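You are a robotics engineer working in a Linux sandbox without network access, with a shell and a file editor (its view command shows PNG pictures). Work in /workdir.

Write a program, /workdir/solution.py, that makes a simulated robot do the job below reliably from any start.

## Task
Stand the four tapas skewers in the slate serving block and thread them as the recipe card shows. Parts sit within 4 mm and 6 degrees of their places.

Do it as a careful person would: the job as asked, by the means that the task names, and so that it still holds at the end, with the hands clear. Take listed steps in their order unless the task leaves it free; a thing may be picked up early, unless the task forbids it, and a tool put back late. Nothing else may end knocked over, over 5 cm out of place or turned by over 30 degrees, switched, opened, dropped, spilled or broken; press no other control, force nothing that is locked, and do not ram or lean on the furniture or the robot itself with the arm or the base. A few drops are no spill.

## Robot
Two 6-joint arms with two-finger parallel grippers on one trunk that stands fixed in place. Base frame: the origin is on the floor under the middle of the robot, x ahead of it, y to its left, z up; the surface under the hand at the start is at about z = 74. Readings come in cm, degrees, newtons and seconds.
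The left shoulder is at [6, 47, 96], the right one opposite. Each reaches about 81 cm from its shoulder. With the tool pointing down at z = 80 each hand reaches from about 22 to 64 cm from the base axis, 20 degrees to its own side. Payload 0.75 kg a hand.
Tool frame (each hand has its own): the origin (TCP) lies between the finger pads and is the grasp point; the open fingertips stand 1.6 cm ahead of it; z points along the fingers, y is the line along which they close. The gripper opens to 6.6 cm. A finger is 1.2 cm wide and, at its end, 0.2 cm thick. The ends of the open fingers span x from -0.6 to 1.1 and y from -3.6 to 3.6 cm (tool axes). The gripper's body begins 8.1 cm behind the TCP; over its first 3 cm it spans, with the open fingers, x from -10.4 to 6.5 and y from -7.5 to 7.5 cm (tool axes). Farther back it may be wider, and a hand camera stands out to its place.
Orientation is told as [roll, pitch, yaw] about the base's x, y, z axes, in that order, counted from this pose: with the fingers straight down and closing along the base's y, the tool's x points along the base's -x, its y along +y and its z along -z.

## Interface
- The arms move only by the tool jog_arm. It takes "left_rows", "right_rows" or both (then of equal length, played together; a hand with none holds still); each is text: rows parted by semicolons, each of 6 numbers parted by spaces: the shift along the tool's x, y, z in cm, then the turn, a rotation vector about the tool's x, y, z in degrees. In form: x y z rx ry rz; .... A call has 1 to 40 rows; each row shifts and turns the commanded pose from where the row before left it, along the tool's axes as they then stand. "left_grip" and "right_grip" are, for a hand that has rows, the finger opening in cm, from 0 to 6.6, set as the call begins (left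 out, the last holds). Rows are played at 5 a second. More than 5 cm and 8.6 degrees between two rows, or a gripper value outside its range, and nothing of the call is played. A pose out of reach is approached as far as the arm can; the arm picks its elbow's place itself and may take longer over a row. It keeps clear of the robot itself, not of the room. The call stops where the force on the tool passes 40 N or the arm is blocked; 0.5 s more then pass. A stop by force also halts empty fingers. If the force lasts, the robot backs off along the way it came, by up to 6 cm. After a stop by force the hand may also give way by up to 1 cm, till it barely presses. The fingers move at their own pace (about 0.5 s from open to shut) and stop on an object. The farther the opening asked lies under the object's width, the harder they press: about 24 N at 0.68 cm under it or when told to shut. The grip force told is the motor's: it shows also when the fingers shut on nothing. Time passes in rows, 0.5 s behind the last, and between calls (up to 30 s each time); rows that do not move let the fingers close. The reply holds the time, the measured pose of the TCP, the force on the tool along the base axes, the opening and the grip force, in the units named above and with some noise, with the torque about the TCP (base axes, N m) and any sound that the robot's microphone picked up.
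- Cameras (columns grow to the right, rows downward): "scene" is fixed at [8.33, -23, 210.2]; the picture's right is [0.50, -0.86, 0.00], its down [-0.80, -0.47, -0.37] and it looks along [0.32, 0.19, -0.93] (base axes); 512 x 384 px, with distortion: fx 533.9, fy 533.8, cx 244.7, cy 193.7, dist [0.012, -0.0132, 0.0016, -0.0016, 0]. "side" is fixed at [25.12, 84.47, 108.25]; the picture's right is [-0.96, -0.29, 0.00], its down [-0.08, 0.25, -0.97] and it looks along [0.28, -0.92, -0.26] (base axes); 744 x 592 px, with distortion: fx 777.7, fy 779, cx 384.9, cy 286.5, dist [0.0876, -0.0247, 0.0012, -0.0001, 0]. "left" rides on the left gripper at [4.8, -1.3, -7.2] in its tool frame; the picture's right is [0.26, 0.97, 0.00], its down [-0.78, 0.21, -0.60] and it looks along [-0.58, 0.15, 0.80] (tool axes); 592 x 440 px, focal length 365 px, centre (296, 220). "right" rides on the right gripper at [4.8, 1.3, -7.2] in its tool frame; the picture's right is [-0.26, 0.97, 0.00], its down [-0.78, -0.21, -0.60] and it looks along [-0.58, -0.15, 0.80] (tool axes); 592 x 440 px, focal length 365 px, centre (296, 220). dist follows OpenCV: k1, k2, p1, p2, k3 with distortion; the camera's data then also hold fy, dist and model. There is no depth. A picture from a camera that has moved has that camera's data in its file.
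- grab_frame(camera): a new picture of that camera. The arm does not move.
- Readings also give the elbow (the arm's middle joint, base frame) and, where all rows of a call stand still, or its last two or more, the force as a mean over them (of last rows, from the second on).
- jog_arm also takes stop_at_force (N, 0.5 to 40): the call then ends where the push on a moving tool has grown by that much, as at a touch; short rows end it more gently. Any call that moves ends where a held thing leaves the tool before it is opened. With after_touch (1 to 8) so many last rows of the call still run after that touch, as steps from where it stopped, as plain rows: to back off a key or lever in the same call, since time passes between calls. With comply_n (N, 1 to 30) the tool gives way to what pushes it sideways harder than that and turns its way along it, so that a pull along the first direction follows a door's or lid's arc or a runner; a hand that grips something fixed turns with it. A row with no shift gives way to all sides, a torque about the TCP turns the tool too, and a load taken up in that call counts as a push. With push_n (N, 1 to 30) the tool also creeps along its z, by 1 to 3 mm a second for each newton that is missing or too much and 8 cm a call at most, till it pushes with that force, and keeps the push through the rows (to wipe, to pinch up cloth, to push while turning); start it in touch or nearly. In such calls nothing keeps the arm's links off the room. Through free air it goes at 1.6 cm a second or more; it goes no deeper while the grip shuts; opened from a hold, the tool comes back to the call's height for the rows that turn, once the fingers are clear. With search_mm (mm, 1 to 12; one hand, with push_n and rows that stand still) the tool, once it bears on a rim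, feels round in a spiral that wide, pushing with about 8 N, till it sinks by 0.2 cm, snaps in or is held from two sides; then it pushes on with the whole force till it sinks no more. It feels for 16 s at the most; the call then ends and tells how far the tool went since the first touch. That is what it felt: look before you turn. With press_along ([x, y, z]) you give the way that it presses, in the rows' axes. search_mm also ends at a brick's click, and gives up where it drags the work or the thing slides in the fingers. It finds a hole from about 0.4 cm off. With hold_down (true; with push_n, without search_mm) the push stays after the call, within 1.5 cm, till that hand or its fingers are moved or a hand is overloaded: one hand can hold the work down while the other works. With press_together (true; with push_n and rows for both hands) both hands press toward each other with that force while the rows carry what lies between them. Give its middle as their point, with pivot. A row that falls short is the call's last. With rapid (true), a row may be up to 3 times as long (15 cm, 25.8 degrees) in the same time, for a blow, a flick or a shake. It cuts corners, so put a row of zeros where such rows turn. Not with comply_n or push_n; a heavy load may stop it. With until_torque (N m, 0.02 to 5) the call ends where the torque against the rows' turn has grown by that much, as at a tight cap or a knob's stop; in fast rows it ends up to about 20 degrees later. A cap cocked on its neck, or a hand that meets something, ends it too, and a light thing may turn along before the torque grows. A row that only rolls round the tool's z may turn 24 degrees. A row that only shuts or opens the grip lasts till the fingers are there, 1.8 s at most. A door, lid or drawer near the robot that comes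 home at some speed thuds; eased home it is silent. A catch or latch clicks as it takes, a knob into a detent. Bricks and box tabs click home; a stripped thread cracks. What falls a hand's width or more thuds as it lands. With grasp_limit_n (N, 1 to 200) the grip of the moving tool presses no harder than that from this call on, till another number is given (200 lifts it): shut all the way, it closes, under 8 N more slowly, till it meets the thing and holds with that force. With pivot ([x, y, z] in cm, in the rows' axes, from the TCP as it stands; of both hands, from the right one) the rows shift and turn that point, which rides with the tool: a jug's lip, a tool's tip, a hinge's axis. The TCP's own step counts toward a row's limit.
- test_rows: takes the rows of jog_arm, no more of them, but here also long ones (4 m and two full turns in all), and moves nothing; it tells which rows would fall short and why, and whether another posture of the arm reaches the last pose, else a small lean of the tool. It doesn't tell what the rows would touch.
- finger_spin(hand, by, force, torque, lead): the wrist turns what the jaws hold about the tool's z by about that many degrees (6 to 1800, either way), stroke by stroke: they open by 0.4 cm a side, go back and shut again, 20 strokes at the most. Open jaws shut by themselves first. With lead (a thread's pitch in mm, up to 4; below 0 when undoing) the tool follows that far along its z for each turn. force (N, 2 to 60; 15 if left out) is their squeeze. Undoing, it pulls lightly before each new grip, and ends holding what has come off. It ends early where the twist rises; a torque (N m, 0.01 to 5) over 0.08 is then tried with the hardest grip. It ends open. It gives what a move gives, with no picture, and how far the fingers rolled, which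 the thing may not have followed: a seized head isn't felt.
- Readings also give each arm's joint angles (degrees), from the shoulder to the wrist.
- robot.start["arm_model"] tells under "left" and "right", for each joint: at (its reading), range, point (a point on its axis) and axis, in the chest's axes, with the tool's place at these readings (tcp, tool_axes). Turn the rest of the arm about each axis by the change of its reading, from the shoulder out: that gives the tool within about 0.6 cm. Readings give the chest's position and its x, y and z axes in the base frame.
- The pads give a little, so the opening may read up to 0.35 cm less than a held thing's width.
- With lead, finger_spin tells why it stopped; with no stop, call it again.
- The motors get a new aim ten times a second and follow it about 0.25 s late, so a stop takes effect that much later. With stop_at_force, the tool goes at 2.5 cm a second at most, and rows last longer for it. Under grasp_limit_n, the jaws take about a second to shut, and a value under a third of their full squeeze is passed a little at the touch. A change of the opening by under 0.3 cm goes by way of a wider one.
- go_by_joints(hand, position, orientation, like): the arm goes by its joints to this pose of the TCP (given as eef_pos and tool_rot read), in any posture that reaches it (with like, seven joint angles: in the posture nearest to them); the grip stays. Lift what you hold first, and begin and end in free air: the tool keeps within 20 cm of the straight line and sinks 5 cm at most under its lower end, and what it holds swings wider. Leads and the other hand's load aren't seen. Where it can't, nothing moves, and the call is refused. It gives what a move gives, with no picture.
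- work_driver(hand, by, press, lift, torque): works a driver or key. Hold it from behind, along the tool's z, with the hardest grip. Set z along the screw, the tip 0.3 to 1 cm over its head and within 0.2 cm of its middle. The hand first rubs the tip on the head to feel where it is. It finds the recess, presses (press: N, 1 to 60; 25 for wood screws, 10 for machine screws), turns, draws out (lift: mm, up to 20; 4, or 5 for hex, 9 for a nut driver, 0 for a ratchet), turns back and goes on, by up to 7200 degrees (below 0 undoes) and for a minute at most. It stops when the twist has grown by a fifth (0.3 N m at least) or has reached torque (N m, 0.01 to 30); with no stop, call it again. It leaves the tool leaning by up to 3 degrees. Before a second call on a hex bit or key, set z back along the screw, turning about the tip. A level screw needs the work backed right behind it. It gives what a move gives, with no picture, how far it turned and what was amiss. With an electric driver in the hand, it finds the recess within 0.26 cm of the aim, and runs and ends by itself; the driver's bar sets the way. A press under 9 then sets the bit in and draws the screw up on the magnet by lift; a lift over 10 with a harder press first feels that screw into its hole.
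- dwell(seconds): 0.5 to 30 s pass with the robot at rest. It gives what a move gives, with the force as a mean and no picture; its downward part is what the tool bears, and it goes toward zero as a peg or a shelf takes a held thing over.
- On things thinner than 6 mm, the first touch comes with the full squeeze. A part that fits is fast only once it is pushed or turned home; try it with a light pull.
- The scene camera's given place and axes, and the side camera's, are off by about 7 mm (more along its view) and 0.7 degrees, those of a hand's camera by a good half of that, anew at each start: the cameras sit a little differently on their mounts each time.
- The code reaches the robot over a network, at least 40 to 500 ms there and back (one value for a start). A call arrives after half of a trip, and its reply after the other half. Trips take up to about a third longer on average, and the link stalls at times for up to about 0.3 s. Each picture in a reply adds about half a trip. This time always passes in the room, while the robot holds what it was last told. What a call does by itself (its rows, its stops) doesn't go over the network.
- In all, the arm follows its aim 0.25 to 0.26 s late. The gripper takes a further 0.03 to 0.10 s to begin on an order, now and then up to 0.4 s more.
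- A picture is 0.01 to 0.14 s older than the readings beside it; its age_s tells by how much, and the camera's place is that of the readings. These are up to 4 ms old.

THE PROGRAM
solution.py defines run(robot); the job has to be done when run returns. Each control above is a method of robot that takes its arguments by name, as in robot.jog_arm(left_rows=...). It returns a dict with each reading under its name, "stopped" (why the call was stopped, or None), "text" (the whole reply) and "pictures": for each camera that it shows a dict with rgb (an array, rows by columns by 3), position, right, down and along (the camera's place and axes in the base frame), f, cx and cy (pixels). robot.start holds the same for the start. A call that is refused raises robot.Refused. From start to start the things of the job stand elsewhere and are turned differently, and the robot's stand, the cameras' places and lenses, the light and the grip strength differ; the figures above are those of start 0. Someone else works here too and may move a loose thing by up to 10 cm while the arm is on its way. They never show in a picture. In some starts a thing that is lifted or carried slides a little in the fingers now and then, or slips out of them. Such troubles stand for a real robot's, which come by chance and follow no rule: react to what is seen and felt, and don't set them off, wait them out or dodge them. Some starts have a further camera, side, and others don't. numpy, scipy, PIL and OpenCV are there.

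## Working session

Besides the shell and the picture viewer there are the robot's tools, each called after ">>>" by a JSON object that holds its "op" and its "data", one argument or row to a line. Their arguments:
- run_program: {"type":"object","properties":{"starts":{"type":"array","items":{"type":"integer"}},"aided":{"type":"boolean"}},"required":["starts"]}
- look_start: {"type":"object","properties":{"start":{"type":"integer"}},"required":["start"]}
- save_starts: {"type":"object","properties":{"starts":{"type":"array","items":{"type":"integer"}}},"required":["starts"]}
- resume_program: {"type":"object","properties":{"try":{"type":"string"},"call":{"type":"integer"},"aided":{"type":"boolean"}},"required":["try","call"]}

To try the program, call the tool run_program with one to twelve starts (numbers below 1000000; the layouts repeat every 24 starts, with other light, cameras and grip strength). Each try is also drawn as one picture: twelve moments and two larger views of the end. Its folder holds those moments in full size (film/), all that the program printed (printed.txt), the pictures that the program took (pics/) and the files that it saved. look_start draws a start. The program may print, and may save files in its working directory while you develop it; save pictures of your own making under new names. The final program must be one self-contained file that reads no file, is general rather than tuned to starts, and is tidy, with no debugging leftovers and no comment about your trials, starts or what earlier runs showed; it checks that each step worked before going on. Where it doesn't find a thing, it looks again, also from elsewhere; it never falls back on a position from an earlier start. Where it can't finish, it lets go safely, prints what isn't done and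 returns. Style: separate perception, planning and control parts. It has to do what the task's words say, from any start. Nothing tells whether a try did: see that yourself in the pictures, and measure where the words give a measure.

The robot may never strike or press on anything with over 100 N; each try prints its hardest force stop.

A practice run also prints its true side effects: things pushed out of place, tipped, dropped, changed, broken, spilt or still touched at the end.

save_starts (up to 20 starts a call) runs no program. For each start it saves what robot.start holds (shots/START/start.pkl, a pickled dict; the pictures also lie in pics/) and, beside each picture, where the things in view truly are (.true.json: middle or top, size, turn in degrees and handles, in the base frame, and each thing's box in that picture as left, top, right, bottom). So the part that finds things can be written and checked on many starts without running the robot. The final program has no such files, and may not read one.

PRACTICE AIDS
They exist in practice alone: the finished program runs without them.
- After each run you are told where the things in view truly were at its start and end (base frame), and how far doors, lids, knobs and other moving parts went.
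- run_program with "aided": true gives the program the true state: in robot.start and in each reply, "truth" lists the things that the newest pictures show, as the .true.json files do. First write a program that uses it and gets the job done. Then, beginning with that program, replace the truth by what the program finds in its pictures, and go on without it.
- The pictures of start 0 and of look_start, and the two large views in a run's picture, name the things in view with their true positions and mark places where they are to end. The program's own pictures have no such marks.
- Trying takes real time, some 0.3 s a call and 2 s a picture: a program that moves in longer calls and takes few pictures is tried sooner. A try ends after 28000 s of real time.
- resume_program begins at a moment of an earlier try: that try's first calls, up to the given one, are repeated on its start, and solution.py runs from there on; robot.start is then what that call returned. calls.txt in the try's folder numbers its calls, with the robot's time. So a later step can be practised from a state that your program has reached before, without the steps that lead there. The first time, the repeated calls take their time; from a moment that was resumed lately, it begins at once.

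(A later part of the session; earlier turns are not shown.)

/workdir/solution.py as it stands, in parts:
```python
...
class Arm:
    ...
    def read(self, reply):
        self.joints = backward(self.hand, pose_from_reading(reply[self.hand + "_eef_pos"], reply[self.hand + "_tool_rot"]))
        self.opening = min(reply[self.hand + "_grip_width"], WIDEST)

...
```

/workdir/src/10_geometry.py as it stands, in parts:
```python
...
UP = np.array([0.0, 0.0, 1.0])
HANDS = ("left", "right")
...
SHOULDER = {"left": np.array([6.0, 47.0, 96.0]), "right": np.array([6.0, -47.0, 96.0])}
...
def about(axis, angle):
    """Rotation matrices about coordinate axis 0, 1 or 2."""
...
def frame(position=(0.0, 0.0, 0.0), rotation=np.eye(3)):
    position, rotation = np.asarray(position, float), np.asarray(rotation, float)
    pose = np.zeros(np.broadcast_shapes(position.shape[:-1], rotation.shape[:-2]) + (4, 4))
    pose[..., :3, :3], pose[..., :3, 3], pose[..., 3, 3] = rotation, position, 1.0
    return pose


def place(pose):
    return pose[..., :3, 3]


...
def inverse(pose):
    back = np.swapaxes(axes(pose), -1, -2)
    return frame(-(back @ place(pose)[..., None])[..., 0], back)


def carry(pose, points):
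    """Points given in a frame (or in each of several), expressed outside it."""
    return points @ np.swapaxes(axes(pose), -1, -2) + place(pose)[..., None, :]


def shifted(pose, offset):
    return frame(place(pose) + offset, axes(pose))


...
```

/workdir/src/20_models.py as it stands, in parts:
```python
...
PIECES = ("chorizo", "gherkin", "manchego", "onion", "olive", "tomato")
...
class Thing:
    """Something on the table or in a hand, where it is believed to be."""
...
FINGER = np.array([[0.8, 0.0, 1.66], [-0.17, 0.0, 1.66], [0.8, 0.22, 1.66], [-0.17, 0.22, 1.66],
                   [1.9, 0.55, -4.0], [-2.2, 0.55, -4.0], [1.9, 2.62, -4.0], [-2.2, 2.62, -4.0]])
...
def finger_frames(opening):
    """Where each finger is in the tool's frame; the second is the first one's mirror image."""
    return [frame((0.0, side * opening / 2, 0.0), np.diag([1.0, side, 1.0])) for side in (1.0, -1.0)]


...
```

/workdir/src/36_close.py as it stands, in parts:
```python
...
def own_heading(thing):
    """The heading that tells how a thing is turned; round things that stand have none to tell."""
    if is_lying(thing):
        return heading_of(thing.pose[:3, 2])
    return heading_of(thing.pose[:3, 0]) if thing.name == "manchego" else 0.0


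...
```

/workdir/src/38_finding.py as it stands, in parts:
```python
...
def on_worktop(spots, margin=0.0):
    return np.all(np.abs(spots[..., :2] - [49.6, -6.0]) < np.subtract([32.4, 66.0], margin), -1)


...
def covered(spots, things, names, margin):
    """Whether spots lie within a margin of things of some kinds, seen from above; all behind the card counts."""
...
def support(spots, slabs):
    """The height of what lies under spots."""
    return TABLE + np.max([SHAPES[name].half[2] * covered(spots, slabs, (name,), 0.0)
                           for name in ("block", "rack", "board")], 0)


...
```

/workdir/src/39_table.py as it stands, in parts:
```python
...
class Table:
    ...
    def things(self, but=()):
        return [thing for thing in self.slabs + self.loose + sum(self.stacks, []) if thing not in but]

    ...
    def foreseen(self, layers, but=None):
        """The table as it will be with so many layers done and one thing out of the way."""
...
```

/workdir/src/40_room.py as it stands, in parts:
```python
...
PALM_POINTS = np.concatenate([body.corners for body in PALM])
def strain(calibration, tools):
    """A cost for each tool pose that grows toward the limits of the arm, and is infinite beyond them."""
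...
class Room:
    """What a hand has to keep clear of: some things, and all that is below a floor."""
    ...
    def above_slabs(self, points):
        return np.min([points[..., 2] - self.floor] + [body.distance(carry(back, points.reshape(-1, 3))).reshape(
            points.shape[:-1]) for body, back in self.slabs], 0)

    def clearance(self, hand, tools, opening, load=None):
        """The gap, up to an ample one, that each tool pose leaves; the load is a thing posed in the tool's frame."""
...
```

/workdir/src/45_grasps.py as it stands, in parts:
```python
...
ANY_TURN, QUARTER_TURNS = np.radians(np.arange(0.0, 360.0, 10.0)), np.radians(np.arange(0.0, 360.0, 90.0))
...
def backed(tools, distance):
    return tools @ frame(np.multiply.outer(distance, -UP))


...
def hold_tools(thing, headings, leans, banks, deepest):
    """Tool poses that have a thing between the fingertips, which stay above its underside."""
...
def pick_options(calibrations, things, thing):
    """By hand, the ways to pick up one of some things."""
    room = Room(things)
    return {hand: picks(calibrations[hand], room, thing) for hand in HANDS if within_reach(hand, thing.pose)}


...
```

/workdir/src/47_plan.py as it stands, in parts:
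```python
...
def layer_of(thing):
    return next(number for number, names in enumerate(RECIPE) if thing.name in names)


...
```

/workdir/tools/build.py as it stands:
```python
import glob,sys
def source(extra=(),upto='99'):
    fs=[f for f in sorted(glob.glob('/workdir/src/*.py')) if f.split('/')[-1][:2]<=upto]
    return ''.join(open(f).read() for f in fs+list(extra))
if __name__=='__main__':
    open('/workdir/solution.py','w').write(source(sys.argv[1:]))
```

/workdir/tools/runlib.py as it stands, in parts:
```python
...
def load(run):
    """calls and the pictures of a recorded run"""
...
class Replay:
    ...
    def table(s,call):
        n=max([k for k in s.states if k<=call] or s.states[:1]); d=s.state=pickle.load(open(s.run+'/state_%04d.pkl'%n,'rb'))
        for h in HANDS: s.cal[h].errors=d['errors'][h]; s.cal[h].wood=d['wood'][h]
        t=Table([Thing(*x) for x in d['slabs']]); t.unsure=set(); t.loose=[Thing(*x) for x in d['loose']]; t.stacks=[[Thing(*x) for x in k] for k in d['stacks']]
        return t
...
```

```bash
cd /workdir; cat > tools/_a.py <<'EOF'
from runlib import *
for d in sorted(glob.glob('/workdir/runs/0[12]*_start*')):
    F=sorted(glob.glob(d+'/state_*.pkl'))
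    if len(F)<2: continue
    S=[pickle.load(open(f,'rb')) for f in F]; out=[]
    for k,(a,b) in enumerate(zip(S,S[1:])):
        A=a['loose']+a['slabs']; B=b['loose']+b['slabs']
        new=[(n,p) for n,p in B if not any(m==n and np.linalg.norm(place(p)-place(q))<1.5 for m,q in A)]
        old=[(n,p) for n,p in A if not any(m==n and np.linalg.norm(place(p)-place(q))<1.5 for m,q in B)]
        for n,p in new:
            c=[q for m,q in old if m==n and np.linalg.norm(place(p)-place(q))<12]
            if c:
                q=min(c,key=lambda q:np.linalg.norm(place(p)-place(q))); out.append('%s@%s (%.0f,%.0f)->(%.0f,%.0f) %.1f'%(n,F[k+1][-8:-4],*place(q)[:2],*place(p)[:2],np.linalg.norm(place(p)-place(q))))
    if out: print(d.split('/')[-1],'; '.join(out))
EOF
./py tools/_a.py; grep -l "moved\|not where" runs/02[1-4]*/printed.txt | wc -l; cat runs/02[1-4]*/printed.txt | grep Setback | sort | uniq -c | sort -rn
```

```text
016_start20 gherkin@0367 (41,-10)->(31,-12) 9.3
017_start31 onion@0386 (68,-24)->(64,-32) 8.3
017_start35 gherkin@0343 (49,-51)->(43,-47) 7.1
017_start39 skewer@0560 (47,-29)->(46,-34) 5.6
018_start39 skewer@0341 (49,-29)->(47,-29) 2.2
020_start36 skewer@0145 (26,-14)->(25,-22) 7.9
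020_start39 skewer@0268 (56,-29)->(49,-19) 11.4; skewer@0268 (56,-29)->(52,-32) 5.5
021_start73 manchego@0455 (56,18)->(59,27) 9.3
021_start74 chorizo@0271 (66,35)->(68,41) 5.7
021_start75 chorizo@0299 (61,26)->(57,31) 5.6
021_start76 chorizo@0421 (42,-2)->(42,8) 9.9
022_start84 chorizo@0308 (60,17)->(53,13) 7.9
022_start85 onion@0378 (26,-0)->(21,-6) 8.0
022_start86 tomato@0538 (67,-28)->(74,-32) 8.0
022_start91 chorizo@0356 (55,40)->(65,39) 10.0
022_start92 olive@0550 (64,19)->(55,21) 8.9
025_start33620 chorizo@0293 (46,21)->(52,19) 6.3
23
      9 Setback: the chorizo has moved.
      7 Setback: the right arm found no free way.
      2 Setback: the tomato is not where it was.
      2 Setback: the tomato has moved.
      2 Setback: the onion has moved.
      2 Setback: the manchego is not where it was.
      2 Setback: the manchego has moved.
      2 Setback: a skewer in the block cannot be made out.
      1 Setback: the skewer is not where it was.
      1 Setback: the skewer is not seen in its place.
      1 Setback: the right arm was stopped: stopped in row 5 (right hand): the held thing left the tool; the commanded pose is now the measured one.
      1 Setback: the right arm was stopped: stopped in row 10 (right hand): the held thing left the tool; the commanded pose is now the measured one.
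      1 Setback: the onion keeps sliding in the fingers.
      1 Setback: the onion is not where it was.
      1 Setback: the olive is not where it was.
      1 Setback: the gherkin is not where it was.
      1 Setback: the gherkin has moved.
      1 Setback: the fingers did not get hold of the skewer.
      1 Setback: the chorizo is not where it was.
```

```bash
cd /workdir; cat > tools/t_moved.py <<'EOF'
from runlib import *
import sys
part=int(sys.argv[1]); N=int(sys.argv[2]); out=[]
for k,d in enumerate(sorted(glob.glob('/workdir/runs/02[12]_start*'))):
    if k%2!=part: continue
    rng=np.random.default_rng(k); R=Replay(d.split('/')[-1]); t=R.table(0); n=bad=0
    for piece in [p for p in t.loose if p.name in PIECES]:
        later=t.foreseen(layer_of(piece),but=piece); others=later.things(); skin=np.concatenate([carry(o.pose,o.shape.skin) for o in others if o.name!='board'])
        skin=skin[skin[:,2]<80]; tree=KDTree(skin[:,:2])
        for _ in range(N):
            a=rng.uniform(0,2*np.pi); spot=place(piece.pose)+rng.uniform(5,10)*np.array([np.cos(a),np.sin(a),0]); half=piece.shape.half
            if not on_worktop(spot,2.0) or covered(spot[None],others,('block','rack','card'),half[0]+0.5)[0] or tree.query(spot[:2])[0]<half[0]+0.8: continue
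            if covered(spot[None],others,('board',),half[0])[0]!=covered(spot[None],others,('board',),-half[0])[0]: continue
            spot[2]=support(spot[None],t.slabs)[0]+half[2]; q=Thing(piece.name,frame(spot,about(2,rng.uniform(0,1.57))))
            opt=pick_options(R.cal,others+[q],q); ok=any(opt.values()); n+=1
            if not ok:
                bad+=1; free=any(pick_options(R.cal,[t.card,q],q).values()); noskew=any(pick_options(R.cal,t.slabs+[q],q).values())
                out.append((d.split('/')[-1],piece.name,q.pose,place(piece.pose),free,noskew))
                print('  ',piece.name,place(piece.pose)[:2].round(),'->',spot[:2].round(1),'reach %.1f'%min(np.linalg.norm((spot-SHOULDER[h])[:2]) for h in HANDS),'alone',free,'slabs only',noskew,flush=True)
    print(d.split('/')[-1],n,bad,flush=True)
pickle.dump(out,open('/workdir/view/moved%d.pkl'%part,'wb'))
EOF
(timeout 570 ./py tools/t_moved.py 0 8 > view/a0.txt 2>&1 &) ; timeout 570 ./py tools/t_moved.py 1 8 > view/a1.txt 2>&1; sleep 3; cat view/a0.txt view/a1.txt | grep -v '^  ' | awk '{n+=$2;b+=$3} END{print NR,n,b}'; cat view/a0.txt view/a1.txt | grep '^  ' | awk '{print $(NF-3),$NF}' | sort | uniq -c
```

```text
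24 1774 52
     46 False False
      4 True False
      2 True True
```

```bash
cd /workdir; cat view/a0.txt view/a1.txt | grep '^  ' | sed 's/ alone//; s/slabs only//' | sort -t'h' -k1,1 | awk '{print}' | cut -c1-90
```

```text
   chorizo [60. -0.] -> [67.5 -4.5] reach 74.8 False  False
   chorizo [60. -0.] -> [67.8  1.3] reach 76.9 False  False
   chorizo [61. 14.] -> [57.5  6.5] reach 65.5 True  True
   chorizo [63.  7.] -> [66.8  3.3] reach 74.9 False  False
   chorizo [63.  7.] -> [68.7  3.1] reach 76.5 False  False
   chorizo [63.  7.] -> [69.   6.7] reach 74.8 False  False
   chorizo [65.  7.] -> [65.5 -0.3] reach 75.6 False  False
   chorizo [65.  7.] -> [68.8  3.1] reach 76.7 False  False
   chorizo [65.  7.] -> [69.2  4.1] reach 76.4 False  False
   chorizo [65.  7.] -> [70.6  2.6] reach 78.3 False  False
   chorizo [65.  7.] -> [71.3  6.2] reach 77.0 False  False
   chorizo [65.  7.] -> [73.6 11.1] reach 76.5 False  False
   chorizo [65.  9.] -> [73.4  8.9] reach 77.4 False  False
   chorizo [65. -6.] -> [69.7  0.4] reach 78.9 False  False
   chorizo [65. -6.] -> [70.3 -9.1] reach 74.6 False  False
   chorizo [65. -6.] -> [71.  -7.3] reach 76.1 False  False
   chorizo [65. 11.] -> [62.6  3.7] reach 71.3 True  False
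   chorizo [72. 20.] -> [77.7 19.3] reach 76.9 False  False
   chorizo [72. 20.] -> [78.3 23.2] reach 76.1 False  False
   chorizo [73. 25.] -> [79.4 21.7] reach 77.6 False  False
   chorizo [73. 25.] -> [80.  21.9] reach 78.1 False  False
   gherkin [ 64. -14.] -> [69.2 -6.8] reach 74.9 False  False
   gherkin [ 65. -10.] -> [69.2 -6.8] reach 74.9 False  False
   gherkin [ 70. -18.] -> [ 75.4 -10.1] reach 78.6 False  False
   gherkin [61. -9.] -> [70.1 -9. ] reach 74.5 False  False
   gherkin [62. -8.] -> [69.  -2.6] reach 77.1 False  False
   gherkin [66. 11.] -> [71.7  3.5] reach 78.8 False  False
   manchego [59.  3.] -> [65.1 -0.4] reach 75.2 False  False
   manchego [62. -0.] -> [67.1  2.2] reach 75.8 False  False
   manchego [62. -0.] -> [67.3 -1.9] reach 76.1 False  False
   manchego [62. -3.] -> [58.   5.5] reach 66.6 True  False
   manchego [62. -3.] -> [71.5 -1.8] reach 79.6 False  False
   manchego [67. 15.] -> [70.6  7.1] reach 75.9 False  False
   manchego [67. 15.] -> [75.6 12.7] reach 77.6 False  False
   manchego [69.  9.] -> [66.2  1.7] reach 75.3 False  False
   manchego [69.  9.] -> [67. -0.] reach 77.0 False  False
   olive [61. -5.] -> [65.4 -1.4] reach 74.8 False  False
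   olive [61. -5.] -> [69.9 -2.3] reach 78.0 False  False
   olive [65. -9.] -> [67.8 -2.1] reach 76.4 False  False
   olive [65. 14.] -> [74.5 14.4] reach 75.9 False  False
   onion [60.  2.] -> [59.4 -4.1] reach 68.5 True  True
   onion [60.  2.] -> [64.3 -1.7] reach 73.9 True  False
   onion [60.  2.] -> [66.3  3.1] reach 74.6 False  False
   onion [60.  2.] -> [66.8  0.1] reach 76.8 False  False
   tomato [ 66. -12.] -> [71.6 -9.7] reach 75.5 False  False
   tomato [ 68. -16.] -> [ 77.3 -18.3] reach 76.8 False  False
   tomato [ 68. -16.] -> [70.5 -9.1] reach 74.8 False  False
   tomato [60. -6.] -> [64.   0.2] reach 74.5 False  False
   tomato [60. -6.] -> [64.8 -0.3] reach 75.1 False  False
   tomato [60. -6.] -> [66.1 -1.4] reach 75.4 False  False
   tomato [62. -9.] -> [62.4  0.5] reach 73.1 True  False
   tomato [63. -3.] -> [69.1 -3.6] reach 76.6 False  False
```

```bash
cd /workdir; cat > tools/_a.py <<'EOF'
from runlib import *
M=[m for p in (0,1) for m in pickle.load(open('/workdir/view/moved%d.pkl'%p,'rb')) if m[4]]
M.append(('025_start33620','chorizo',frame((63.6,2.4,74.65)),np.array([65.15,10.57,74.65]),True,False))
for run,name,pose,old,_,_ in M:
    R=Replay(run); t=R.table(0); piece=min(t.loose,key=lambda p:np.linalg.norm(place(p.pose)-old)); q=Thing(name,pose)
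    later=t.foreseen(layer_of(piece),but=piece); room=Room(later.things()+[q]); print(run,name,place(pose),'block',place(t.block.pose)[:2],'in block frame',carry(inverse(t.block.pose),place(pose)[None])[0])
    for h in HANDS:
        sq,le,ba=(g.ravel() for g in np.meshgrid(np.radians(np.arange(0,360,2.5)) if name!='manchego' else (own_heading(q)+QUARTER_TURNS[:,None]+np.radians(np.arange(-30,31,2.5))).ravel(),np.radians(np.arange(-60,60.1,1.25)),np.radians([-15,-8,0,8,15])))
        res=[]
        for up in (0,0.3,0.6):
            tools=shifted(hold_tools(q,sq,le,ba,0.15),up*UP); ok=np.isfinite(strain(R.cal[h],tools))
            if ok.any():
                cl=np.min([room.clearance(h,backed(tools[ok],d),2*q.shape.half[0]+0.6) for d in (0,1,2.5)],0); b=cl.argmax(); T=tools[ok][b]
                fing=np.concatenate([carry(f,FINGER) for f in finger_frames(2*q.shape.half[0]+0.6)])
                res.append('%.2f %s tip %.2f palm %.2f'%(cl.max(),np.degrees([sq[ok][b],le[ok][b],ba[ok][b]]).round(),carry(T,fing)[:,2].min()-74,room.above_slabs(carry(T,PALM_POINTS)).min()))
        print('   ',h,' | '.join(res))
EOF
./py tools/_a.py
```

```text
021_start76 tomato [62.42  0.49 75.2 ] block [53.91  4.55] in block frame [3.82 8.62 1.2 ]
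    left -1.64 [342.  58.   0.] tip 0.70 palm -1.36 | -1.55 [352.  59. -15.] tip 0.54 palm -1.41 | -1.53 [150. -49. -15.] tip 0.87 palm -0.62
    right -1.48 [40. 50. 15.] tip 0.24 palm -0.77 | -1.51 [220. -48. -15.] tip 0.57 palm 0.04 | -1.46 [42. 50. 15.] tip 0.84 palm -0.44
022_start92 chorizo [62.63  3.7  74.65] block [47.51  0.39] in block frame [-15.47   0.22   0.65]
    left -0.04 [292.  41.   8.] tip 0.24 palm 2.28 | -0.03 [292.  45.   8.] tip 0.54 palm 1.99 | -0.07 [112. -38.  -8.] tip 0.86 palm 1.93
    right 
021_start77 manchego [58.05  5.47 75.  ] block [52.32  2.69] in block frame [-2.44  5.88  1.  ]
    left -0.60 [256.  40.  15.] tip 0.23 palm 0.90 | -0.55 [256.  41.  15.] tip 0.53 palm 1.04 | -0.57 [ 71. -32. -15.] tip 0.85 palm 2.12
    right -1.73 [206. -46. -15.] tip 0.26 palm -0.36 | -1.50 [206. -46. -15.] tip 0.56 palm -0.06 | -1.22 [198. -50. -15.] tip 0.86 palm -0.51
022_start91 onion [59.44 -4.12 74.95] block [52.62  3.03] in block frame [7.13 6.85 0.95]
    left -1.54 [150. -51.   8.] tip 0.27 palm -1.34 | -1.40 [322.  51.   0.] tip 0.77 palm -0.97 | -1.41 [320.  58.  15.] tip 0.84 palm -1.28
    right -0.29 [65. 44. 15.] tip 0.23 palm 1.98 | -0.17 [68. 46. 15.] tip 0.53 palm 1.82 | -0.03 [65. 42. 15.] tip 0.83 palm 1.96
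022_start91 onion [64.35 -1.68 74.95] block [52.62  3.03] in block frame [ 4.66 11.74  0.95]
    left 
    right -0.89 [38. 51. 15.] tip 0.24 palm -0.52 | -0.83 [40. 50.  8.] tip 0.55 palm -0.40 | -0.49 [35. 49. 15.] tip 0.84 palm 0.44
022_start95 chorizo [57.48  6.54 74.65] block [50.84  5.36] in block frame [-0.81  6.7   0.65]
    left 0.09 [325.  18. -15.] tip 0.23 palm 3.19 | 0.18 [325.  18. -15.] tip 0.53 palm 3.49 | 0.18 [322.  18. -15.] tip 0.83 palm 3.79
    right -1.54 [25. 54. 15.] tip 0.24 palm -1.39 | -1.48 [205. -51. -15.] tip 0.56 palm -1.05 | -1.42 [212. -53.  -8.] tip 0.86 palm -1.07
025_start33620 chorizo [63.6   2.4  74.65] block [47.52  0.43] in block frame [-16.11   1.78   0.65]
    left -0.32 [305.  45.   8.] tip 0.24 palm 1.14 | -0.25 [298.  42.  15.] tip 0.53 palm 0.99 | -0.19 [315.  49. -15.] tip 0.84 palm 1.40
    right 
```

```bash
cd /workdir; python3 tools/build.py dev/record.py dev/trace.py && python3 -c "
import ast;ast.parse(open('solution.py').read());print('ok')"; grep -n "find_card" solution.py; df -h /workdir | tail -1
```

```text
ok
1141:def find_card(views):
2199:            self.table = Table([block, find_card(scene)] + [Thing(name, pose) for name, count in (("rack", 1), ("board", 2))
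/dev/vda        252G  8.2G   73G  11% /
```

>>> {"op": "run_program", "data": {
  "starts": [31219,50001,50102,50203,50304,50405,50506,50607,50708,50809,50910,51011]
}}

```text
start 31219: the program ran to its end; ended at 1520 s after 728 calls; force stops 0; side effects: none; picture: runs/027_start31219/film.png
truly, at the start (base frame, cm): slate serving block middle [52.0, 3.0, 75.7], turned -90.0 degrees; tapas skewer middle [38.9, -16.2, 80.9], turned -92.0 degrees; chorizo slice middle [68.2, 35.3, 74.6], turned -46.0 degrees; manchego cube middle [44.8, 11.7, 75.0], turned -40.0 degrees; green olive middle [41.7, 34.8, 75.0], turned 109.0 degrees; tapas skewer middle [43.1, -16.3, 80.9], turned -92.0 degrees; gherkin chunk middle [40.6, -1.2, 74.9], turned -163.0 degrees; pearl onion middle [59.3, 2.5, 74.9], turned -14.0 degrees; cherry tomato middle [43.3, -9.0, 75.2], turned 142.0 degrees; tapas skewer middle [47.3, -16.5, 80.9], turned -92.0 degrees; chorizo slice middle [54.2, 40.4, 74.6], turned 41.0 degrees; manchego cube middle [58.2, 26.2, 76.2], turned -55.0 degrees; green olive middle [40.5, 5.5, 75.2], turned 7.0 degrees; tapas skewer middle [51.5, -16.6, 80.9], turned -92.0 degrees; gherkin chunk middle [57.5, -30.3, 76.1], turned 138.0 degrees; pearl onion middle [44.7, -40.0, 74.9], turned -63.0 degrees
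truly, at the end (base frame, cm): slate serving block middle [52.0, 3.0, 75.7], turned -90.0 degrees; tapas skewer middle [52.0, 12.1, 81.5], turned -122.0 degrees; chorizo slice middle [52.0, 0.0, 80.0], turned -72.0 degrees; manchego cube middle [52.0, 0.1, 81.7], turned -90.0 degrees; green olive middle [52.0, 0.1, 83.9], turned 166.0 degrees; tapas skewer middle [52.0, -5.9, 81.5], turned -162.0 degrees; gherkin chunk middle [51.9, 6.1, 80.3], turned -114.0 degrees; pearl onion middle [52.0, -5.9, 82.1], turned 135.0 degrees; cherry tomato middle [52.1, 6.1, 84.3], turned -180.0 degrees; tapas skewer middle [52.0, 6.0, 81.5], turned -132.0 degrees; chorizo slice middle [51.9, 12.1, 80.0], turned -21.0 degrees; manchego cube middle [52.0, 12.1, 81.7], turned -1.0 degrees; green olive middle [51.8, 12.0, 83.9], turned 13.0 degrees; tapas skewer middle [52.0, 0.0, 81.5], turned -137.0 degrees; gherkin chunk middle [52.0, -5.9, 80.3], turned 162.0 degrees; pearl onion middle [52.0, 6.1, 82.1], turned 168.0 degrees
Setback: the gherkin is not where it was.
The olive did not go straight into place; trying again.
The olive did not go straight into place; trying again.
Hole 1: done.
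Hole 2: done.
Hole 3: done.
Hole 4: done.

start 50001: the program ran to its end; ended at 1546 s after 665 calls; force stops 0; side effects: none; picture: runs/027_start50001/film.png
truly, at the start (base frame, cm): slate serving block middle [46.2, 4.5, 75.7], turned -7.0 degrees; tapas skewer middle [56.5, -24.3, 80.9], turned -85.0 degrees; chorizo slice middle [59.1, -12.1, 74.6], turned 175.0 degrees; manchego cube middle [39.0, 20.4, 75.0], turned -69.0 degrees; green olive middle [44.7, 20.0, 76.4], turned -174.0 degrees; tapas skewer middle [60.7, -23.9, 80.9], turned -85.0 degrees; gherkin chunk middle [41.9, -13.1, 74.9], turned -91.0 degrees; pearl onion middle [51.4, -15.2, 74.9], turned -12.0 degrees; cherry tomato middle [59.9, -6.7, 75.2], turned 78.0 degrees; tapas skewer middle [64.9, -23.6, 80.9], turned -85.0 degrees; chorizo slice middle [39.5, 30.5, 74.6], turned 70.0 degrees; manchego cube middle [45.0, -4.3, 75.0], turned -132.0 degrees; green olive middle [65.0, 27.3, 75.2], turned 140.0 degrees; tapas skewer middle [69.1, -23.2, 80.9], turned -85.0 degrees; gherkin chunk middle [39.3, -20.9, 74.9], turned 4.0 degrees; pearl onion middle [35.8, -32.7, 74.9], turned -111.0 degrees
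truly, at the end (base frame, cm): slate serving block middle [46.2, 4.5, 75.7], turned -7.0 degrees; tapas skewer middle [43.2, 4.9, 81.5], turned -96.0 degrees; chorizo slice middle [49.3, 4.2, 80.0], turned -142.0 degrees; manchego cube middle [49.2, 4.3, 81.7], turned 83.0 degrees; green olive middle [37.3, 5.6, 83.9], turned 80.0 degrees; tapas skewer middle [37.2, 5.6, 81.5], turned -48.0 degrees; gherkin chunk middle [43.2, 4.9, 80.3], turned -39.0 degrees; pearl onion middle [43.1, 4.9, 82.1], turned 11.0 degrees; cherry tomato middle [55.1, 3.6, 84.3], turned 69.0 degrees; tapas skewer middle [49.2, 4.2, 81.5], turned -86.0 degrees; chorizo slice middle [37.2, 5.7, 80.0], turned -19.0 degrees; manchego cube middle [37.2, 5.6, 81.7], turned -97.0 degrees; green olive middle [49.2, 4.1, 83.9], turned 133.0 degrees; tapas skewer middle [55.1, 3.5, 81.5], turned -82.0 degrees; gherkin chunk middle [55.1, 3.4, 80.3], turned 158.0 degrees; pearl onion middle [55.0, 3.5, 82.1], turned 113.0 degrees
Hole 1: done.
Hole 2: done.
Hole 3: done.
Hole 4: done.

start 50102: the program ran to its end; ended at 1399 s after 646 calls; force stops 0; side effects: none; picture: runs/027_start50102/film.png
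truly, at the start (base frame, cm): slate serving block middle [36.3, -18.2, 75.7], turned 90.0 degrees; tapas skewer middle [46.8, -32.5, 80.9], turned -68.0 degrees; chorizo slice middle [49.4, 8.3, 75.4], turned -177.0 degrees; manchego cube middle [67.1, -13.3, 75.0], turned 82.0 degrees; green olive middle [64.1, 16.7, 75.2], turned 126.0 degrees; tapas skewer middle [50.7, -30.9, 80.9], turned -68.0 degrees; gherkin chunk middle [61.9, -21.5, 74.9], turned -22.0 degrees; pearl onion middle [40.9, -55.7, 74.9], turned -8.0 degrees; cherry tomato middle [66.5, -27.9, 75.2], turned -54.0 degrees; tapas skewer middle [54.6, -29.4, 80.9], turned -68.0 degrees; chorizo slice middle [42.0, 4.8, 74.6], turned 68.0 degrees; manchego cube middle [58.9, 2.9, 76.2], turned -84.0 degrees; green olive middle [47.4, 20.6, 75.2], turned -65.0 degrees; tapas skewer middle [58.5, -27.8, 80.9], turned -68.0 degrees; gherkin chunk middle [54.3, -52.8, 76.1], turned -111.0 degrees; pearl onion middle [67.7, -32.9, 74.9], turned 123.0 degrees
truly, at the end (base frame, cm): slate serving block middle [36.3, -18.2, 75.7], turned 90.0 degrees; tapas skewer middle [36.3, -21.2, 81.5], turned 161.0 degrees; chorizo slice middle [36.2, -9.3, 80.0], turned -51.0 degrees; manchego cube middle [36.3, -21.2, 81.7], turned -90.0 degrees; green olive middle [36.3, -9.3, 83.9], turned 97.0 degrees; tapas skewer middle [36.3, -27.2, 81.5], turned -122.0 degrees; gherkin chunk middle [36.4, -27.3, 80.3], turned -40.0 degrees; pearl onion middle [36.3, -27.1, 82.1], turned 12.0 degrees; cherry tomato middle [36.2, -15.3, 84.3], turned -20.0 degrees; tapas skewer middle [36.3, -15.2, 81.5], turned -179.0 degrees; chorizo slice middle [36.4, -21.2, 80.0], turned 17.0 degrees; manchego cube middle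 [36.3, -9.1, 81.7], turned -89.0 degrees; green olive middle [36.2, -21.2, 83.9], turned -16.0 degrees; tapas skewer middle [36.3, -9.2, 81.5], turned -99.0 degrees; gherkin chunk middle [36.3, -15.2, 80.3], turned 62.0 degrees; pearl onion middle [36.3, -15.3, 82.1], turned -178.0 degrees
Hole 1: done.
Hole 2: done.
Hole 3: done.
Hole 4: done.

start 50203: the program ran to its end; ended at 1356 s after 715 calls; force stops 0; side effects: none; picture: runs/027_start50203/film.png
truly, at the start (base frame, cm): slate serving block middle [52.0, 3.0, 75.7], turned -90.0 degrees; tapas skewer middle [38.9, -16.2, 80.9], turned -92.0 degrees; chorizo slice middle [68.2, 35.3, 74.6], turned -46.0 degrees; manchego cube middle [44.8, 11.7, 75.0], turned -40.0 degrees; green olive middle [41.7, 34.7, 75.0], turned 109.0 degrees; tapas skewer middle [43.1, -16.3, 80.9], turned -92.0 degrees; gherkin chunk middle [40.6, -1.2, 74.9], turned -163.0 degrees; pearl onion middle [59.3, 2.5, 74.9], turned -14.0 degrees; cherry tomato middle [43.3, -9.0, 75.2], turned 141.0 degrees; tapas skewer middle [47.3, -16.5, 80.9], turned -92.0 degrees; chorizo slice middle [54.3, 40.3, 74.6], turned 41.0 degrees; manchego cube middle [58.2, 26.1, 76.2], turned -55.0 degrees; green olive middle [40.5, 5.5, 75.2], turned 7.0 degrees; tapas skewer middle [51.5, -16.6, 80.9], turned -92.0 degrees; gherkin chunk middle [57.5, -30.4, 76.1], turned 138.0 degrees; pearl onion middle [44.7, -40.0, 74.9], turned -63.0 degrees
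truly, at the end (base frame, cm): slate serving block middle [52.0, 3.0, 75.7], turned -90.0 degrees; tapas skewer middle [52.0, 12.0, 81.5], turned -44.0 degrees; chorizo slice middle [51.9, 0.0, 80.0], turned -56.0 degrees; manchego cube middle [51.9, -0.1, 81.7], turned -90.0 degrees; green olive middle [52.0, 0.0, 83.9], turned 164.0 degrees; tapas skewer middle [52.0, 6.0, 81.5], turned -147.0 degrees; gherkin chunk middle [52.1, 6.1, 80.3], turned -131.0 degrees; pearl onion middle [51.9, -6.0, 82.1], turned 116.0 degrees; cherry tomato middle [51.9, 6.0, 84.3], turned -177.0 degrees; tapas skewer middle [52.0, 0.0, 81.5], turned -105.0 degrees; chorizo slice middle [52.1, 11.9, 80.0], turned 2.0 degrees; manchego cube middle [52.0, 11.9, 81.7], turned 1.0 degrees; green olive middle [51.9, 12.0, 83.9], turned 18.0 degrees; tapas skewer middle [52.0, -6.0, 81.5], turned -79.0 degrees; gherkin chunk middle [51.9, -6.0, 80.3], turned 156.0 degrees; pearl onion middle [51.9, 6.1, 82.1], turned 159.0 degrees
The skewer did not go straight into place; trying again.
The onion did not go straight into place; trying again.
Hole 1: done.
Hole 2: done.
Hole 3: done.
Hole 4: done.

start 50304: the program ran to its end; ended at 1594 s after 845 calls; force stops 0; side effects: none; picture: runs/027_start50304/film.png
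truly, at the start (base frame, cm): slate serving block middle [59.1, 4.5, 75.7], turned 114.0 degrees; tapas skewer middle [43.3, -17.0, 80.9], turned -94.0 degrees; chorizo slice middle [34.4, 7.6, 74.6], turned 29.0 degrees; manchego cube middle [61.0, 37.6, 75.0], turned -8.0 degrees; green olive middle [42.9, 35.8, 76.4], turned -137.0 degrees; tapas skewer middle [47.5, -17.3, 80.9], turned -94.0 degrees; gherkin chunk middle [63.8, -38.6, 74.9], turned -1.0 degrees; pearl onion middle [63.7, -16.0, 74.9], turned -155.0 degrees; cherry tomato middle [37.7, -28.6, 75.2], turned 135.0 degrees; tapas skewer middle [51.7, -17.6, 80.9], turned -94.0 degrees; chorizo slice middle [43.4, 13.9, 74.6], turned 120.0 degrees; manchego cube middle [66.3, 31.8, 75.0], turned 180.0 degrees; green olive middle [45.1, 1.2, 75.2], turned -32.0 degrees; tapas skewer middle [55.8, -17.9, 80.9], turned -94.0 degrees; gherkin chunk middle [52.7, -42.1, 74.9], turned 100.0 degrees; pearl onion middle [42.2, -3.2, 74.9], turned -116.0 degrees
truly, at the end (base frame, cm): slate serving block middle [59.1, 4.5, 75.7], turned 114.0 degrees; tapas skewer middle [55.4, 12.7, 81.5], turned 2.0 degrees; chorizo slice middle [60.2, 1.7, 80.0], turned 32.0 degrees; manchego cube middle [60.4, 1.8, 81.7], turned 26.0 degrees; green olive middle [60.4, 1.6, 83.9], turned -67.0 degrees; tapas skewer middle [60.3, 1.7, 81.5], turned -156.0 degrees; gherkin chunk middle [62.8, -3.8, 80.3], turned -44.0 degrees; pearl onion middle [62.9, -3.8, 82.1], turned -180.0 degrees; cherry tomato middle [57.9, 7.1, 84.3], turned 171.0 degrees; tapas skewer middle [57.9, 7.3, 81.5], turned -150.0 degrees; chorizo slice middle [55.3, 12.7, 80.0], turned 165.0 degrees; manchego cube middle [55.4, 12.7, 81.7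], turned 114.0 degrees; green olive middle [55.5, 12.7, 83.9], turned -47.0 degrees; tapas skewer middle [62.8, -3.8, 81.5], turned -152.0 degrees; gherkin chunk middle [57.8, 7.2, 80.3], turned 29.0 degrees; pearl onion middle [57.9, 7.3, 82.1], turned -122.0 degrees
The skewer did not go straight into place; trying again.
Setback: the right arm found no free way.
The gherkin did not go straight into place; trying again.
The gherkin did not go straight into place; trying again.
The chorizo did not go straight into place; trying again.
The gherkin did not go straight into place; trying again.
Setback: the right arm was stopped: stopped in row 12 (right hand): the held thing left the tool; the commanded pose is now the measured one.
The olive did not go straight into place; trying again.
Hole 1: done.
Hole 2: done.
Hole 3: done.
Hole 4: done.

start 50405: the program ran to its end; ended at 1365 s after 703 calls; force stops 0; side effects: none; picture: runs/027_start50405/film.png
truly, at the start (base frame, cm): slate serving block middle [52.3, 2.8, 75.7], turned 93.0 degrees; tapas skewer middle [45.8, -16.2, 80.9], turned -81.0 degrees; chorizo slice middle [36.1, 34.9, 74.6], turned 45.0 degrees; manchego cube middle [38.6, 9.4, 75.0], turned -92.0 degrees; green olive middle [53.1, 42.0, 75.2], turned -74.0 degrees; tapas skewer middle [49.9, -15.6, 80.9], turned -81.0 degrees; gherkin chunk middle [46.2, -40.2, 74.9], turned 100.0 degrees; pearl onion middle [40.4, -12.2, 74.9], turned 177.0 degrees; cherry tomato middle [36.5, -22.2, 75.2], turned 37.0 degrees; tapas skewer middle [54.1, -14.9, 80.9], turned -81.0 degrees; chorizo slice middle [43.0, 0.2, 74.6], turned 145.0 degrees; manchego cube middle [61.9, -2.5, 75.0], turned 4.0 degrees; green olive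 middle [36.9, 21.2, 75.2], turned 51.0 degrees; tapas skewer middle [58.2, -14.3, 80.9], turned -81.0 degrees; gherkin chunk middle [62.2, -40.8, 74.9], turned 136.0 degrees; pearl onion middle [59.2, -25.5, 76.1], turned 126.0 degrees
truly, at the end (base frame, cm): slate serving block middle [52.3, 2.8, 75.7], turned 93.0 degrees; tapas skewer middle [52.9, -6.2, 81.5], turned -55.0 degrees; chorizo slice middle [51.9, 11.8, 80.0], turned -56.0 degrees; manchego cube middle [51.8, 11.9, 81.7], turned 4.0 degrees; green olive middle [51.9, 11.9, 83.9], turned -79.0 degrees; tapas skewer middle [52.2, 5.8, 81.5], turned -138.0 degrees; gherkin chunk middle [52.2, 5.9, 80.3], turned -37.0 degrees; pearl onion middle [52.2, 5.9, 82.1], turned -156.0 degrees; cherry tomato middle [53.0, -6.2, 84.3], turned -125.0 degrees; tapas skewer middle [52.5, -0.2, 81.5], turned -133.0 degrees; chorizo slice middle [52.5, -0.1, 80.0], turned 118.0 degrees; manchego cube middle [52.5, -0.2, 81.7], turned 2.0 degrees; green olive middle [52.5, -0.2, 83.9], turned -105.0 degrees; tapas skewer middle [51.8, 11.8, 81.5], turned -113.0 degrees; gherkin chunk middle [53.0, -6.1, 80.3], turned -142.0 degrees; pearl onion middle [52.9, -6.1, 82.1], turned 81.0 degrees
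Hole 1: done.
Hole 2: done.
Hole 3: done.
Hole 4: done.

start 50506: the program ran to its end; ended at 1563 s after 718 calls; force stops 0; side effects: none; picture: runs/027_start50506/film.png
truly, at the start (base frame, cm): slate serving block middle [43.0, -1.4, 75.7], turned -143.0 degrees; tapas skewer middle [42.6, -21.8, 80.9], turned -71.0 degrees; chorizo slice middle [45.1, 17.1, 75.8], turned -58.0 degrees; manchego cube middle [60.7, 28.4, 75.0], turned -29.0 degrees; green olive middle [34.0, 17.6, 76.4], turned 134.0 degrees; tapas skewer middle [46.5, -20.5, 80.9], turned -71.0 degrees; gherkin chunk middle [62.5, -13.8, 74.9], turned -153.0 degrees; pearl onion middle [66.9, -25.5, 74.9], turned -64.0 degrees; cherry tomato middle [63.9, -35.0, 75.2], turned -28.0 degrees; tapas skewer middle [50.5, -19.1, 80.9], turned -71.0 degrees; chorizo slice middle [64.0, -5.5, 74.6], turned 142.0 degrees; manchego cube middle [68.1, 8.7, 75.0], turned 124.0 degrees; green olive middle [57.1, 17.8, 75.0], turned -76.0 degrees; tapas skewer middle [54.5, -17.8, 80.9], turned -71.0 degrees; gherkin chunk middle [55.0, -37.4, 76.1], turned 168.0 degrees; pearl onion middle [43.7, -49.8, 74.9], turned -147.0 degrees
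truly, at the end (base frame, cm): slate serving block middle [43.0, -1.4, 75.7], turned -143.0 degrees; tapas skewer middle [45.4, 0.4, 81.5], turned -35.0 degrees; chorizo slice middle [50.1, 4.1, 80.0], turned -41.0 degrees; manchego cube middle [50.1, 4.0, 81.7], turned -53.0 degrees; green olive middle [40.8, -3.3, 83.9], turned 94.0 degrees; tapas skewer middle [35.8, -6.9, 81.5], turned -56.0 degrees; gherkin chunk middle [45.5, 0.4, 80.3], turned -76.0 degrees; pearl onion middle [45.5, 0.4, 82.1], turned -49.0 degrees; cherry tomato middle [45.3, 0.4, 84.3], turned 11.0 degrees; tapas skewer middle [50.2, 4.0, 81.5], turned -113.0 degrees; chorizo slice middle [40.6, -3.4, 80.0], turned -124.0 degrees; manchego cube middle [40.7, -3.3, 81.7], turned -144.0 degrees; green olive middle [50.2, 4.1, 83.9], turned 25.0 degrees; tapas skewer middle [40.7, -3.3, 81.5], turned -105.0 degrees; gherkin chunk middle [35.8, -7.0, 80.3], turned -115.0 degrees; pearl onion middle [35.8, -7.0, 82.1], turned -151.0 degrees
The skewer did not go straight into place; trying again.
The chorizo did not go straight into place; trying again.
Hole 1: done.
Hole 2: done.
Hole 3: done.
Hole 4: done.

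start 50607: the program ran to its end; ended at 959 s after 384 calls; force stops 0; side effects: none; picture: runs/027_start50607/film.png
truly, at the start (base frame, cm): slate serving block middle [59.1, 7.8, 75.7], turned -44.0 degrees; tapas skewer middle [53.7, -11.3, 80.9], turned -84.0 degrees; chorizo slice middle [38.7, 11.7, 74.6], turned -142.0 degrees; manchego cube middle [48.9, 46.9, 75.0], turned -5.0 degrees; green olive middle [62.7, 23.6, 75.2], turned 116.0 degrees; tapas skewer middle [57.8, -10.8, 80.9], turned -84.0 degrees; gherkin chunk middle [62.0, -36.9, 74.9], turned -58.0 degrees; pearl onion middle [64.2, -30.1, 74.9], turned 36.0 degrees; cherry tomato middle [36.6, -10.0, 75.2], turned -44.0 degrees; tapas skewer middle [62.0, -10.4, 80.9], turned -84.0 degrees; chorizo slice middle [35.0, 25.0, 74.6], turned 3.0 degrees; manchego cube middle [56.7, 45.5, 75.0], turned -30.0 degrees; green olive middle [36.4, 33.0, 75.2], turned 82.0 degrees; tapas skewer middle [66.2, -9.9, 80.9], turned -84.0 degrees; gherkin chunk middle [37.7, -33.4, 74.9], turned -46.0 degrees; pearl onion middle [43.3, -24.9, 76.1], turned 48.0 degrees
truly, at the end (base frame, cm): slate serving block middle [59.1, 7.8, 75.7], turned -44.0 degrees; tapas skewer middle [61.3, 5.7, 81.5], turned 166.0 degrees; chorizo slice middle [38.7, 11.7, 74.6], turned -142.0 degrees; manchego cube middle [48.9, 46.9, 75.0], turned -5.0 degrees; green olive middle [62.7, 23.6, 75.2], turned 116.0 degrees; tapas skewer middle [57.0, 9.8, 81.5], turned -150.0 degrees; gherkin chunk middle [62.0, -36.9, 74.9], turned -58.0 degrees; pearl onion middle [64.2, -30.1, 74.9], turned 36.0 degrees; cherry tomato middle [36.6, -10.0, 75.2], turned -44.0 degrees; tapas skewer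 middle [52.6, 14.0, 81.5], turned -113.0 degrees; chorizo slice middle [35.0, 25.0, 74.6], turned 3.0 degrees; manchego cube middle [56.7, 45.5, 75.0], turned -30.0 degrees; green olive middle [36.4, 33.0, 75.2], turned 82.0 degrees; tapas skewer middle [66.1, -10.0, 80.9], turned -84.0 degrees; gherkin chunk middle [37.7, -33.4, 74.9], turned -46.0 degrees; pearl onion middle [43.3, -24.9, 76.1], turned 48.0 degrees
Hole 1: NOT DONE, it lacks the chorizo, it lacks the manchego, it lacks the olive.
Hole 2: NOT DONE, it lacks the gherkin, it lacks the onion, it lacks the tomato.
Hole 3: NOT DONE, it lacks the chorizo, it lacks the manchego, it lacks the olive.
Hole 4: NOT DONE, it lacks the skewer, it lacks the gherkin, it lacks the onion, it lacks the tomato.

start 50708: the program ran to its end; ended at 1465 s after 666 calls; force stops 0; side effects: none; picture: runs/027_start50708/film.png
truly, at the start (base frame, cm): slate serving block middle [47.5, 0.4, 75.7], turned 13.0 degrees; tapas skewer middle [36.5, -24.5, 80.9], turned -94.0 degrees; chorizo slice middle [46.3, 21.0, 75.8], turned -165.0 degrees; manchego cube middle [40.8, 11.9, 75.0], turned -163.0 degrees; green olive middle [65.4, -9.3, 75.2], turned 34.0 degrees; tapas skewer middle [40.7, -24.8, 80.9], turned -94.0 degrees; gherkin chunk middle [63.4, -30.4, 74.9], turned 143.0 degrees; pearl onion middle [39.6, -35.6, 74.9], turned 175.0 degrees; cherry tomato middle [48.8, -34.0, 76.4], turned 11.0 degrees; tapas skewer middle [44.9, -25.1, 80.9], turned -94.0 degrees; chorizo slice middle [65.1, 10.5, 74.6], turned 38.0 degrees; manchego cube middle [55.6, 31.3, 75.0], turned 38.0 degrees; green olive middle [63.8, 19.1, 76.4], turned -101.0 degrees; tapas skewer middle [49.1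, -25.4, 80.9], turned -94.0 degrees; gherkin chunk middle [40.6, -10.3, 74.9], turned 151.0 degrees; pearl onion middle [55.6, -19.5, 74.9], turned -116.0 degrees
truly, at the end (base frame, cm): slate serving block middle [47.5, 0.4, 75.7], turned 13.0 degrees; tapas skewer middle [50.5, 1.0, 81.5], turned 13.0 degrees; chorizo slice middle [44.5, -0.3, 80.0], turned 127.0 degrees; manchego cube middle [56.2, 2.5, 81.7], turned -76.0 degrees; green olive middle [44.6, -0.2, 83.9], turned 77.0 degrees; tapas skewer middle [56.3, 2.4, 81.5], turned 30.0 degrees; gherkin chunk middle [50.6, 1.0, 80.3], turned -143.0 degrees; pearl onion middle [38.7, -1.7, 82.1], turned 160.0 degrees; cherry tomato middle [38.8, -1.8, 84.3], turned 55.0 degrees; tapas skewer middle [44.6, -0.3, 81.5], turned -17.0 degrees; chorizo slice middle [56.3, 2.4, 80.0], turned 3.0 degrees; manchego cube middle [44.6, -0.3, 81.7], turned 14.0 degrees; green olive middle [56.3, 2.4, 83.9], turned -107.0 degrees; tapas skewer middle [38.8, -1.7, 81.5], turned -42.0 degrees; gherkin chunk middle [38.7, -1.8, 80.3], turned 163.0 degrees; pearl onion middle [50.5, 1.1, 82.1], turned -133.0 degrees
Setback: the gherkin is not where it was.
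Hole 1: done.
Hole 2: done.
Hole 3: done.
Hole 4: done.

start 50809: the program ran to its end; ended at 2990 s after 1301 calls; force stops 0; side effects: none; picture: runs/027_start50809/film.png
truly, at the start (base frame, cm): slate serving block middle [58.8, -8.7, 75.7], turned 24.0 degrees; tapas skewer middle [45.7, -21.5, 80.9], turned -90.0 degrees; chorizo slice middle [62.1, 19.5, 75.5], turned 135.0 degrees; manchego cube middle [55.8, 18.8, 76.2], turned 154.0 degrees; green olive middle [63.7, 29.8, 75.2], turned -58.0 degrees; tapas skewer middle [49.9, -21.5, 80.9], turned -90.0 degrees; gherkin chunk middle [39.7, -44.3, 74.9], turned -161.0 degrees; pearl onion middle [37.5, -4.7, 74.9], turned -141.0 degrees; cherry tomato middle [37.8, -22.3, 75.2], turned 21.0 degrees; tapas skewer middle [54.1, -21.5, 80.9], turned -90.0 degrees; chorizo slice middle [41.2, 6.2, 74.6], turned 148.0 degrees; manchego cube middle [59.2, 13.1, 75.0], turned -157.0 degrees; green olive middle [43.9, 33.4, 75.2], turned 149.0 degrees; tapas skewer middle [58.3, -21.5, 80.9], turned -90.0 degrees; gherkin chunk middle [64.8, -41.8, 74.9], turned -18.0 degrees; pearl onion middle [50.7, -28.8, 76.1], turned -149.0 degrees
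truly, at the end (base frame, cm): slate serving block middle [58.8, -8.7, 75.7], turned 24.0 degrees; tapas skewer middle [56.1, -10.0, 81.5], turned -45.0 degrees; chorizo slice middle [56.1, -10.0, 80.0], turned 80.0 degrees; manchego cube middle [67.0, -5.1, 81.7], turned -66.0 degrees; green olive middle [67.1, -5.1, 83.9], turned 55.0 degrees; tapas skewer middle [50.7, -12.2, 81.5], turned -23.0 degrees; gherkin chunk middle [50.7, -12.4, 80.3], turned -77.0 degrees; pearl onion middle [33.5, -0.2, 74.9], turned -131.0 degrees; cherry tomato middle [50.8, -12.2, 82.4], turned 13.0 degrees; tapas skewer middle [67.0, -5.0, 81.5], turned -156.0 degrees; chorizo slice middle [67.1, -4.9, 80.0], turned 164.0 degrees; manchego cube middle [56.0, -10.0, 81.7], turned 24.0 degrees; green olive middle [56.1, -9.9, 83.9], turned 27.0 degrees; tapas skewer middle [61.6, -7.5, 81.5], turned -146.0 degrees; gherkin chunk middle [61.5, -7.4, 80.3], turned 47.0 degrees; pearl onion middle [61.5, -7.6, 82.1], turned -37.0 degrees
The skewer did not go straight into place; trying again.
Setback: the chorizo is not where it was.
Setback: the onion is not where it was.
The olive did not go straight into place; trying again.
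Setback: the tomato is not seen in its place.
Setback: the onion stuck on its way down.
Hole 1: done.
Hole 2: done.
Hole 3: done.
Hole 4: NOT DONE, it lacks the skewer, it lacks the gherkin, it lacks the onion, it lacks the tomato.

start 50910: the program ran to its end; ended at 1635 s after 691 calls; force stops 0; side effects: none; picture: runs/027_start50910/film.png
truly, at the start (base frame, cm): slate serving block middle [39.6, -2.1, 75.7], turned -3.0 degrees; tapas skewer middle [47.7, -14.2, 80.9], turned -100.0 degrees; chorizo slice middle [64.3, 8.0, 74.6], turned 11.0 degrees; manchego cube middle [65.4, 43.8, 75.0], turned -173.0 degrees; green olive middle [49.5, 6.0, 75.2], turned 141.0 degrees; tapas skewer middle [51.9, -14.9, 80.9], turned -100.0 degrees; gherkin chunk middle [69.6, -17.4, 74.9], turned 71.0 degrees; pearl onion middle [68.8, -25.1, 74.9], turned 170.0 degrees; cherry tomato middle [58.2, 0.5, 75.2], turned 49.0 degrees; tapas skewer middle [56.0, -15.7, 80.9], turned -100.0 degrees; chorizo slice middle [38.5, 20.2, 74.6], turned -127.0 degrees; manchego cube middle [63.2, 19.3, 75.0], turned -2.0 degrees; green olive middle [44.4, 38.5, 75.2], turned -146.0 degrees; tapas skewer middle [60.1, -16.4, 80.9], turned -100.0 degrees; gherkin chunk middle [69.6, -35.9, 74.9], turned 138.0 degrees; pearl onion middle [51.1, -27.9, 76.1], turned 178.0 degrees
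truly, at the end (base frame, cm): slate serving block middle [39.6, -2.1, 75.7], turned -3.0 degrees; tapas skewer middle [30.6, -1.6, 81.5], turned -125.0 degrees; chorizo slice middle [42.7, -2.2, 80.0], turned -62.0 degrees; manchego cube middle [42.6, -2.1, 81.7], turned -3.0 degrees; green olive middle [42.7, -2.2, 83.9], turned 120.0 degrees; tapas skewer middle [36.6, -1.9, 81.5], turned 162.0 degrees; gherkin chunk middle [36.6, -1.9, 80.3], turned 142.0 degrees; pearl onion middle [48.7, -2.5, 82.1], turned -152.0 degrees; cherry tomato middle [48.7, -2.5, 84.3], turned 24.0 degrees; tapas skewer middle [42.6, -2.2, 81.5], turned -156.0 degrees; chorizo slice middle [30.6, -1.5, 80.0], turned -112.0 degrees; manchego cube middle [30.5, -1.5, 81.7], turned -93.0 degrees; green olive middle [30.6, -1.7, 83.9], turned 132.0 degrees; tapas skewer middle [48.6, -2.6, 81.5], turned -155.0 degrees; gherkin chunk middle [48.5, -2.6, 80.3], turned -169.0 degrees; pearl onion middle [36.7, -2.0, 82.1], turned 166.0 degrees
The skewer did not go straight into place; trying again.
Setback: the olive has moved.
Hole 1: done.
Hole 2: done.
Hole 3: done.
Hole 4: done.

start 51011: the program ran to its end; ended at 1313 s after 651 calls; force stops 0; side effects: none; picture: runs/027_start51011/film.png
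truly, at the start (base frame, cm): slate serving block middle [49.3, -9.6, 75.7], turned -87.0 degrees; tapas skewer middle [45.7, -26.5, 80.9], turned -90.0 degrees; chorizo slice middle [63.2, 7.7, 74.6], turned 117.0 degrees; manchego cube middle [38.9, 6.9, 75.0], turned -18.0 degrees; green olive middle [61.5, -4.8, 75.2], turned -61.0 degrees; tapas skewer middle [49.9, -26.5, 80.9], turned -90.0 degrees; gherkin chunk middle [65.0, -12.8, 74.9], turned 131.0 degrees; pearl onion middle [41.1, -26.7, 74.9], turned -177.0 degrees; cherry tomato middle [38.1, -19.2, 75.2], turned -39.0 degrees; tapas skewer middle [54.1, -26.5, 80.9], turned -90.0 degrees; chorizo slice middle [47.6, 7.4, 74.6], turned -6.0 degrees; manchego cube middle [36.9, 19.3, 75.0], turned 162.0 degrees; green olive middle [50.0, 25.2, 76.4], turned -137.0 degrees; tapas skewer middle [58.3, -26.5, 80.9], turned -90.0 degrees; gherkin chunk middle [49.2, -50.3, 74.9], turned 162.0 degrees; pearl onion middle [46.0, -37.5, 75.1], turned -126.0 degrees
truly, at the end (base frame, cm): slate serving block middle [49.3, -9.6, 75.7], turned -87.0 degrees; tapas skewer middle [48.7, -0.6, 81.5], turned -119.0 degrees; chorizo slice middle [48.8, -0.5, 80.0], turned 115.0 degrees; manchego cube middle [49.6, -12.6, 81.7], turned -86.0 degrees; green olive middle [49.6, -12.6, 83.9], turned -116.0 degrees; tapas skewer middle [49.8, -18.5, 81.5], turned 164.0 degrees; gherkin chunk middle [49.2, -6.6, 80.3], turned 121.0 degrees; pearl onion middle [49.9, -18.5, 82.1], turned -113.0 degrees; cherry tomato middle [49.1, -6.6, 84.3], turned -46.0 degrees; tapas skewer middle [49.5, -12.6, 81.5], turned -82.0 degrees; chorizo slice middle [49.4, -12.7, 80.0], turned -44.0 degrees; manchego cube middle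 [48.8, -0.6, 81.7], turned 3.0 degrees; green olive middle [48.7, -0.7, 83.9], turned 147.0 degrees; tapas skewer middle [49.1, -6.6, 81.5], turned -96.0 degrees; gherkin chunk middle [49.8, -18.5, 80.3], turned -155.0 degrees; pearl onion middle [49.2, -6.5, 82.1], turned -7.0 degrees
Hole 1: done.
Hole 2: done.
Hole 3: done.
Hole 4: done.
```

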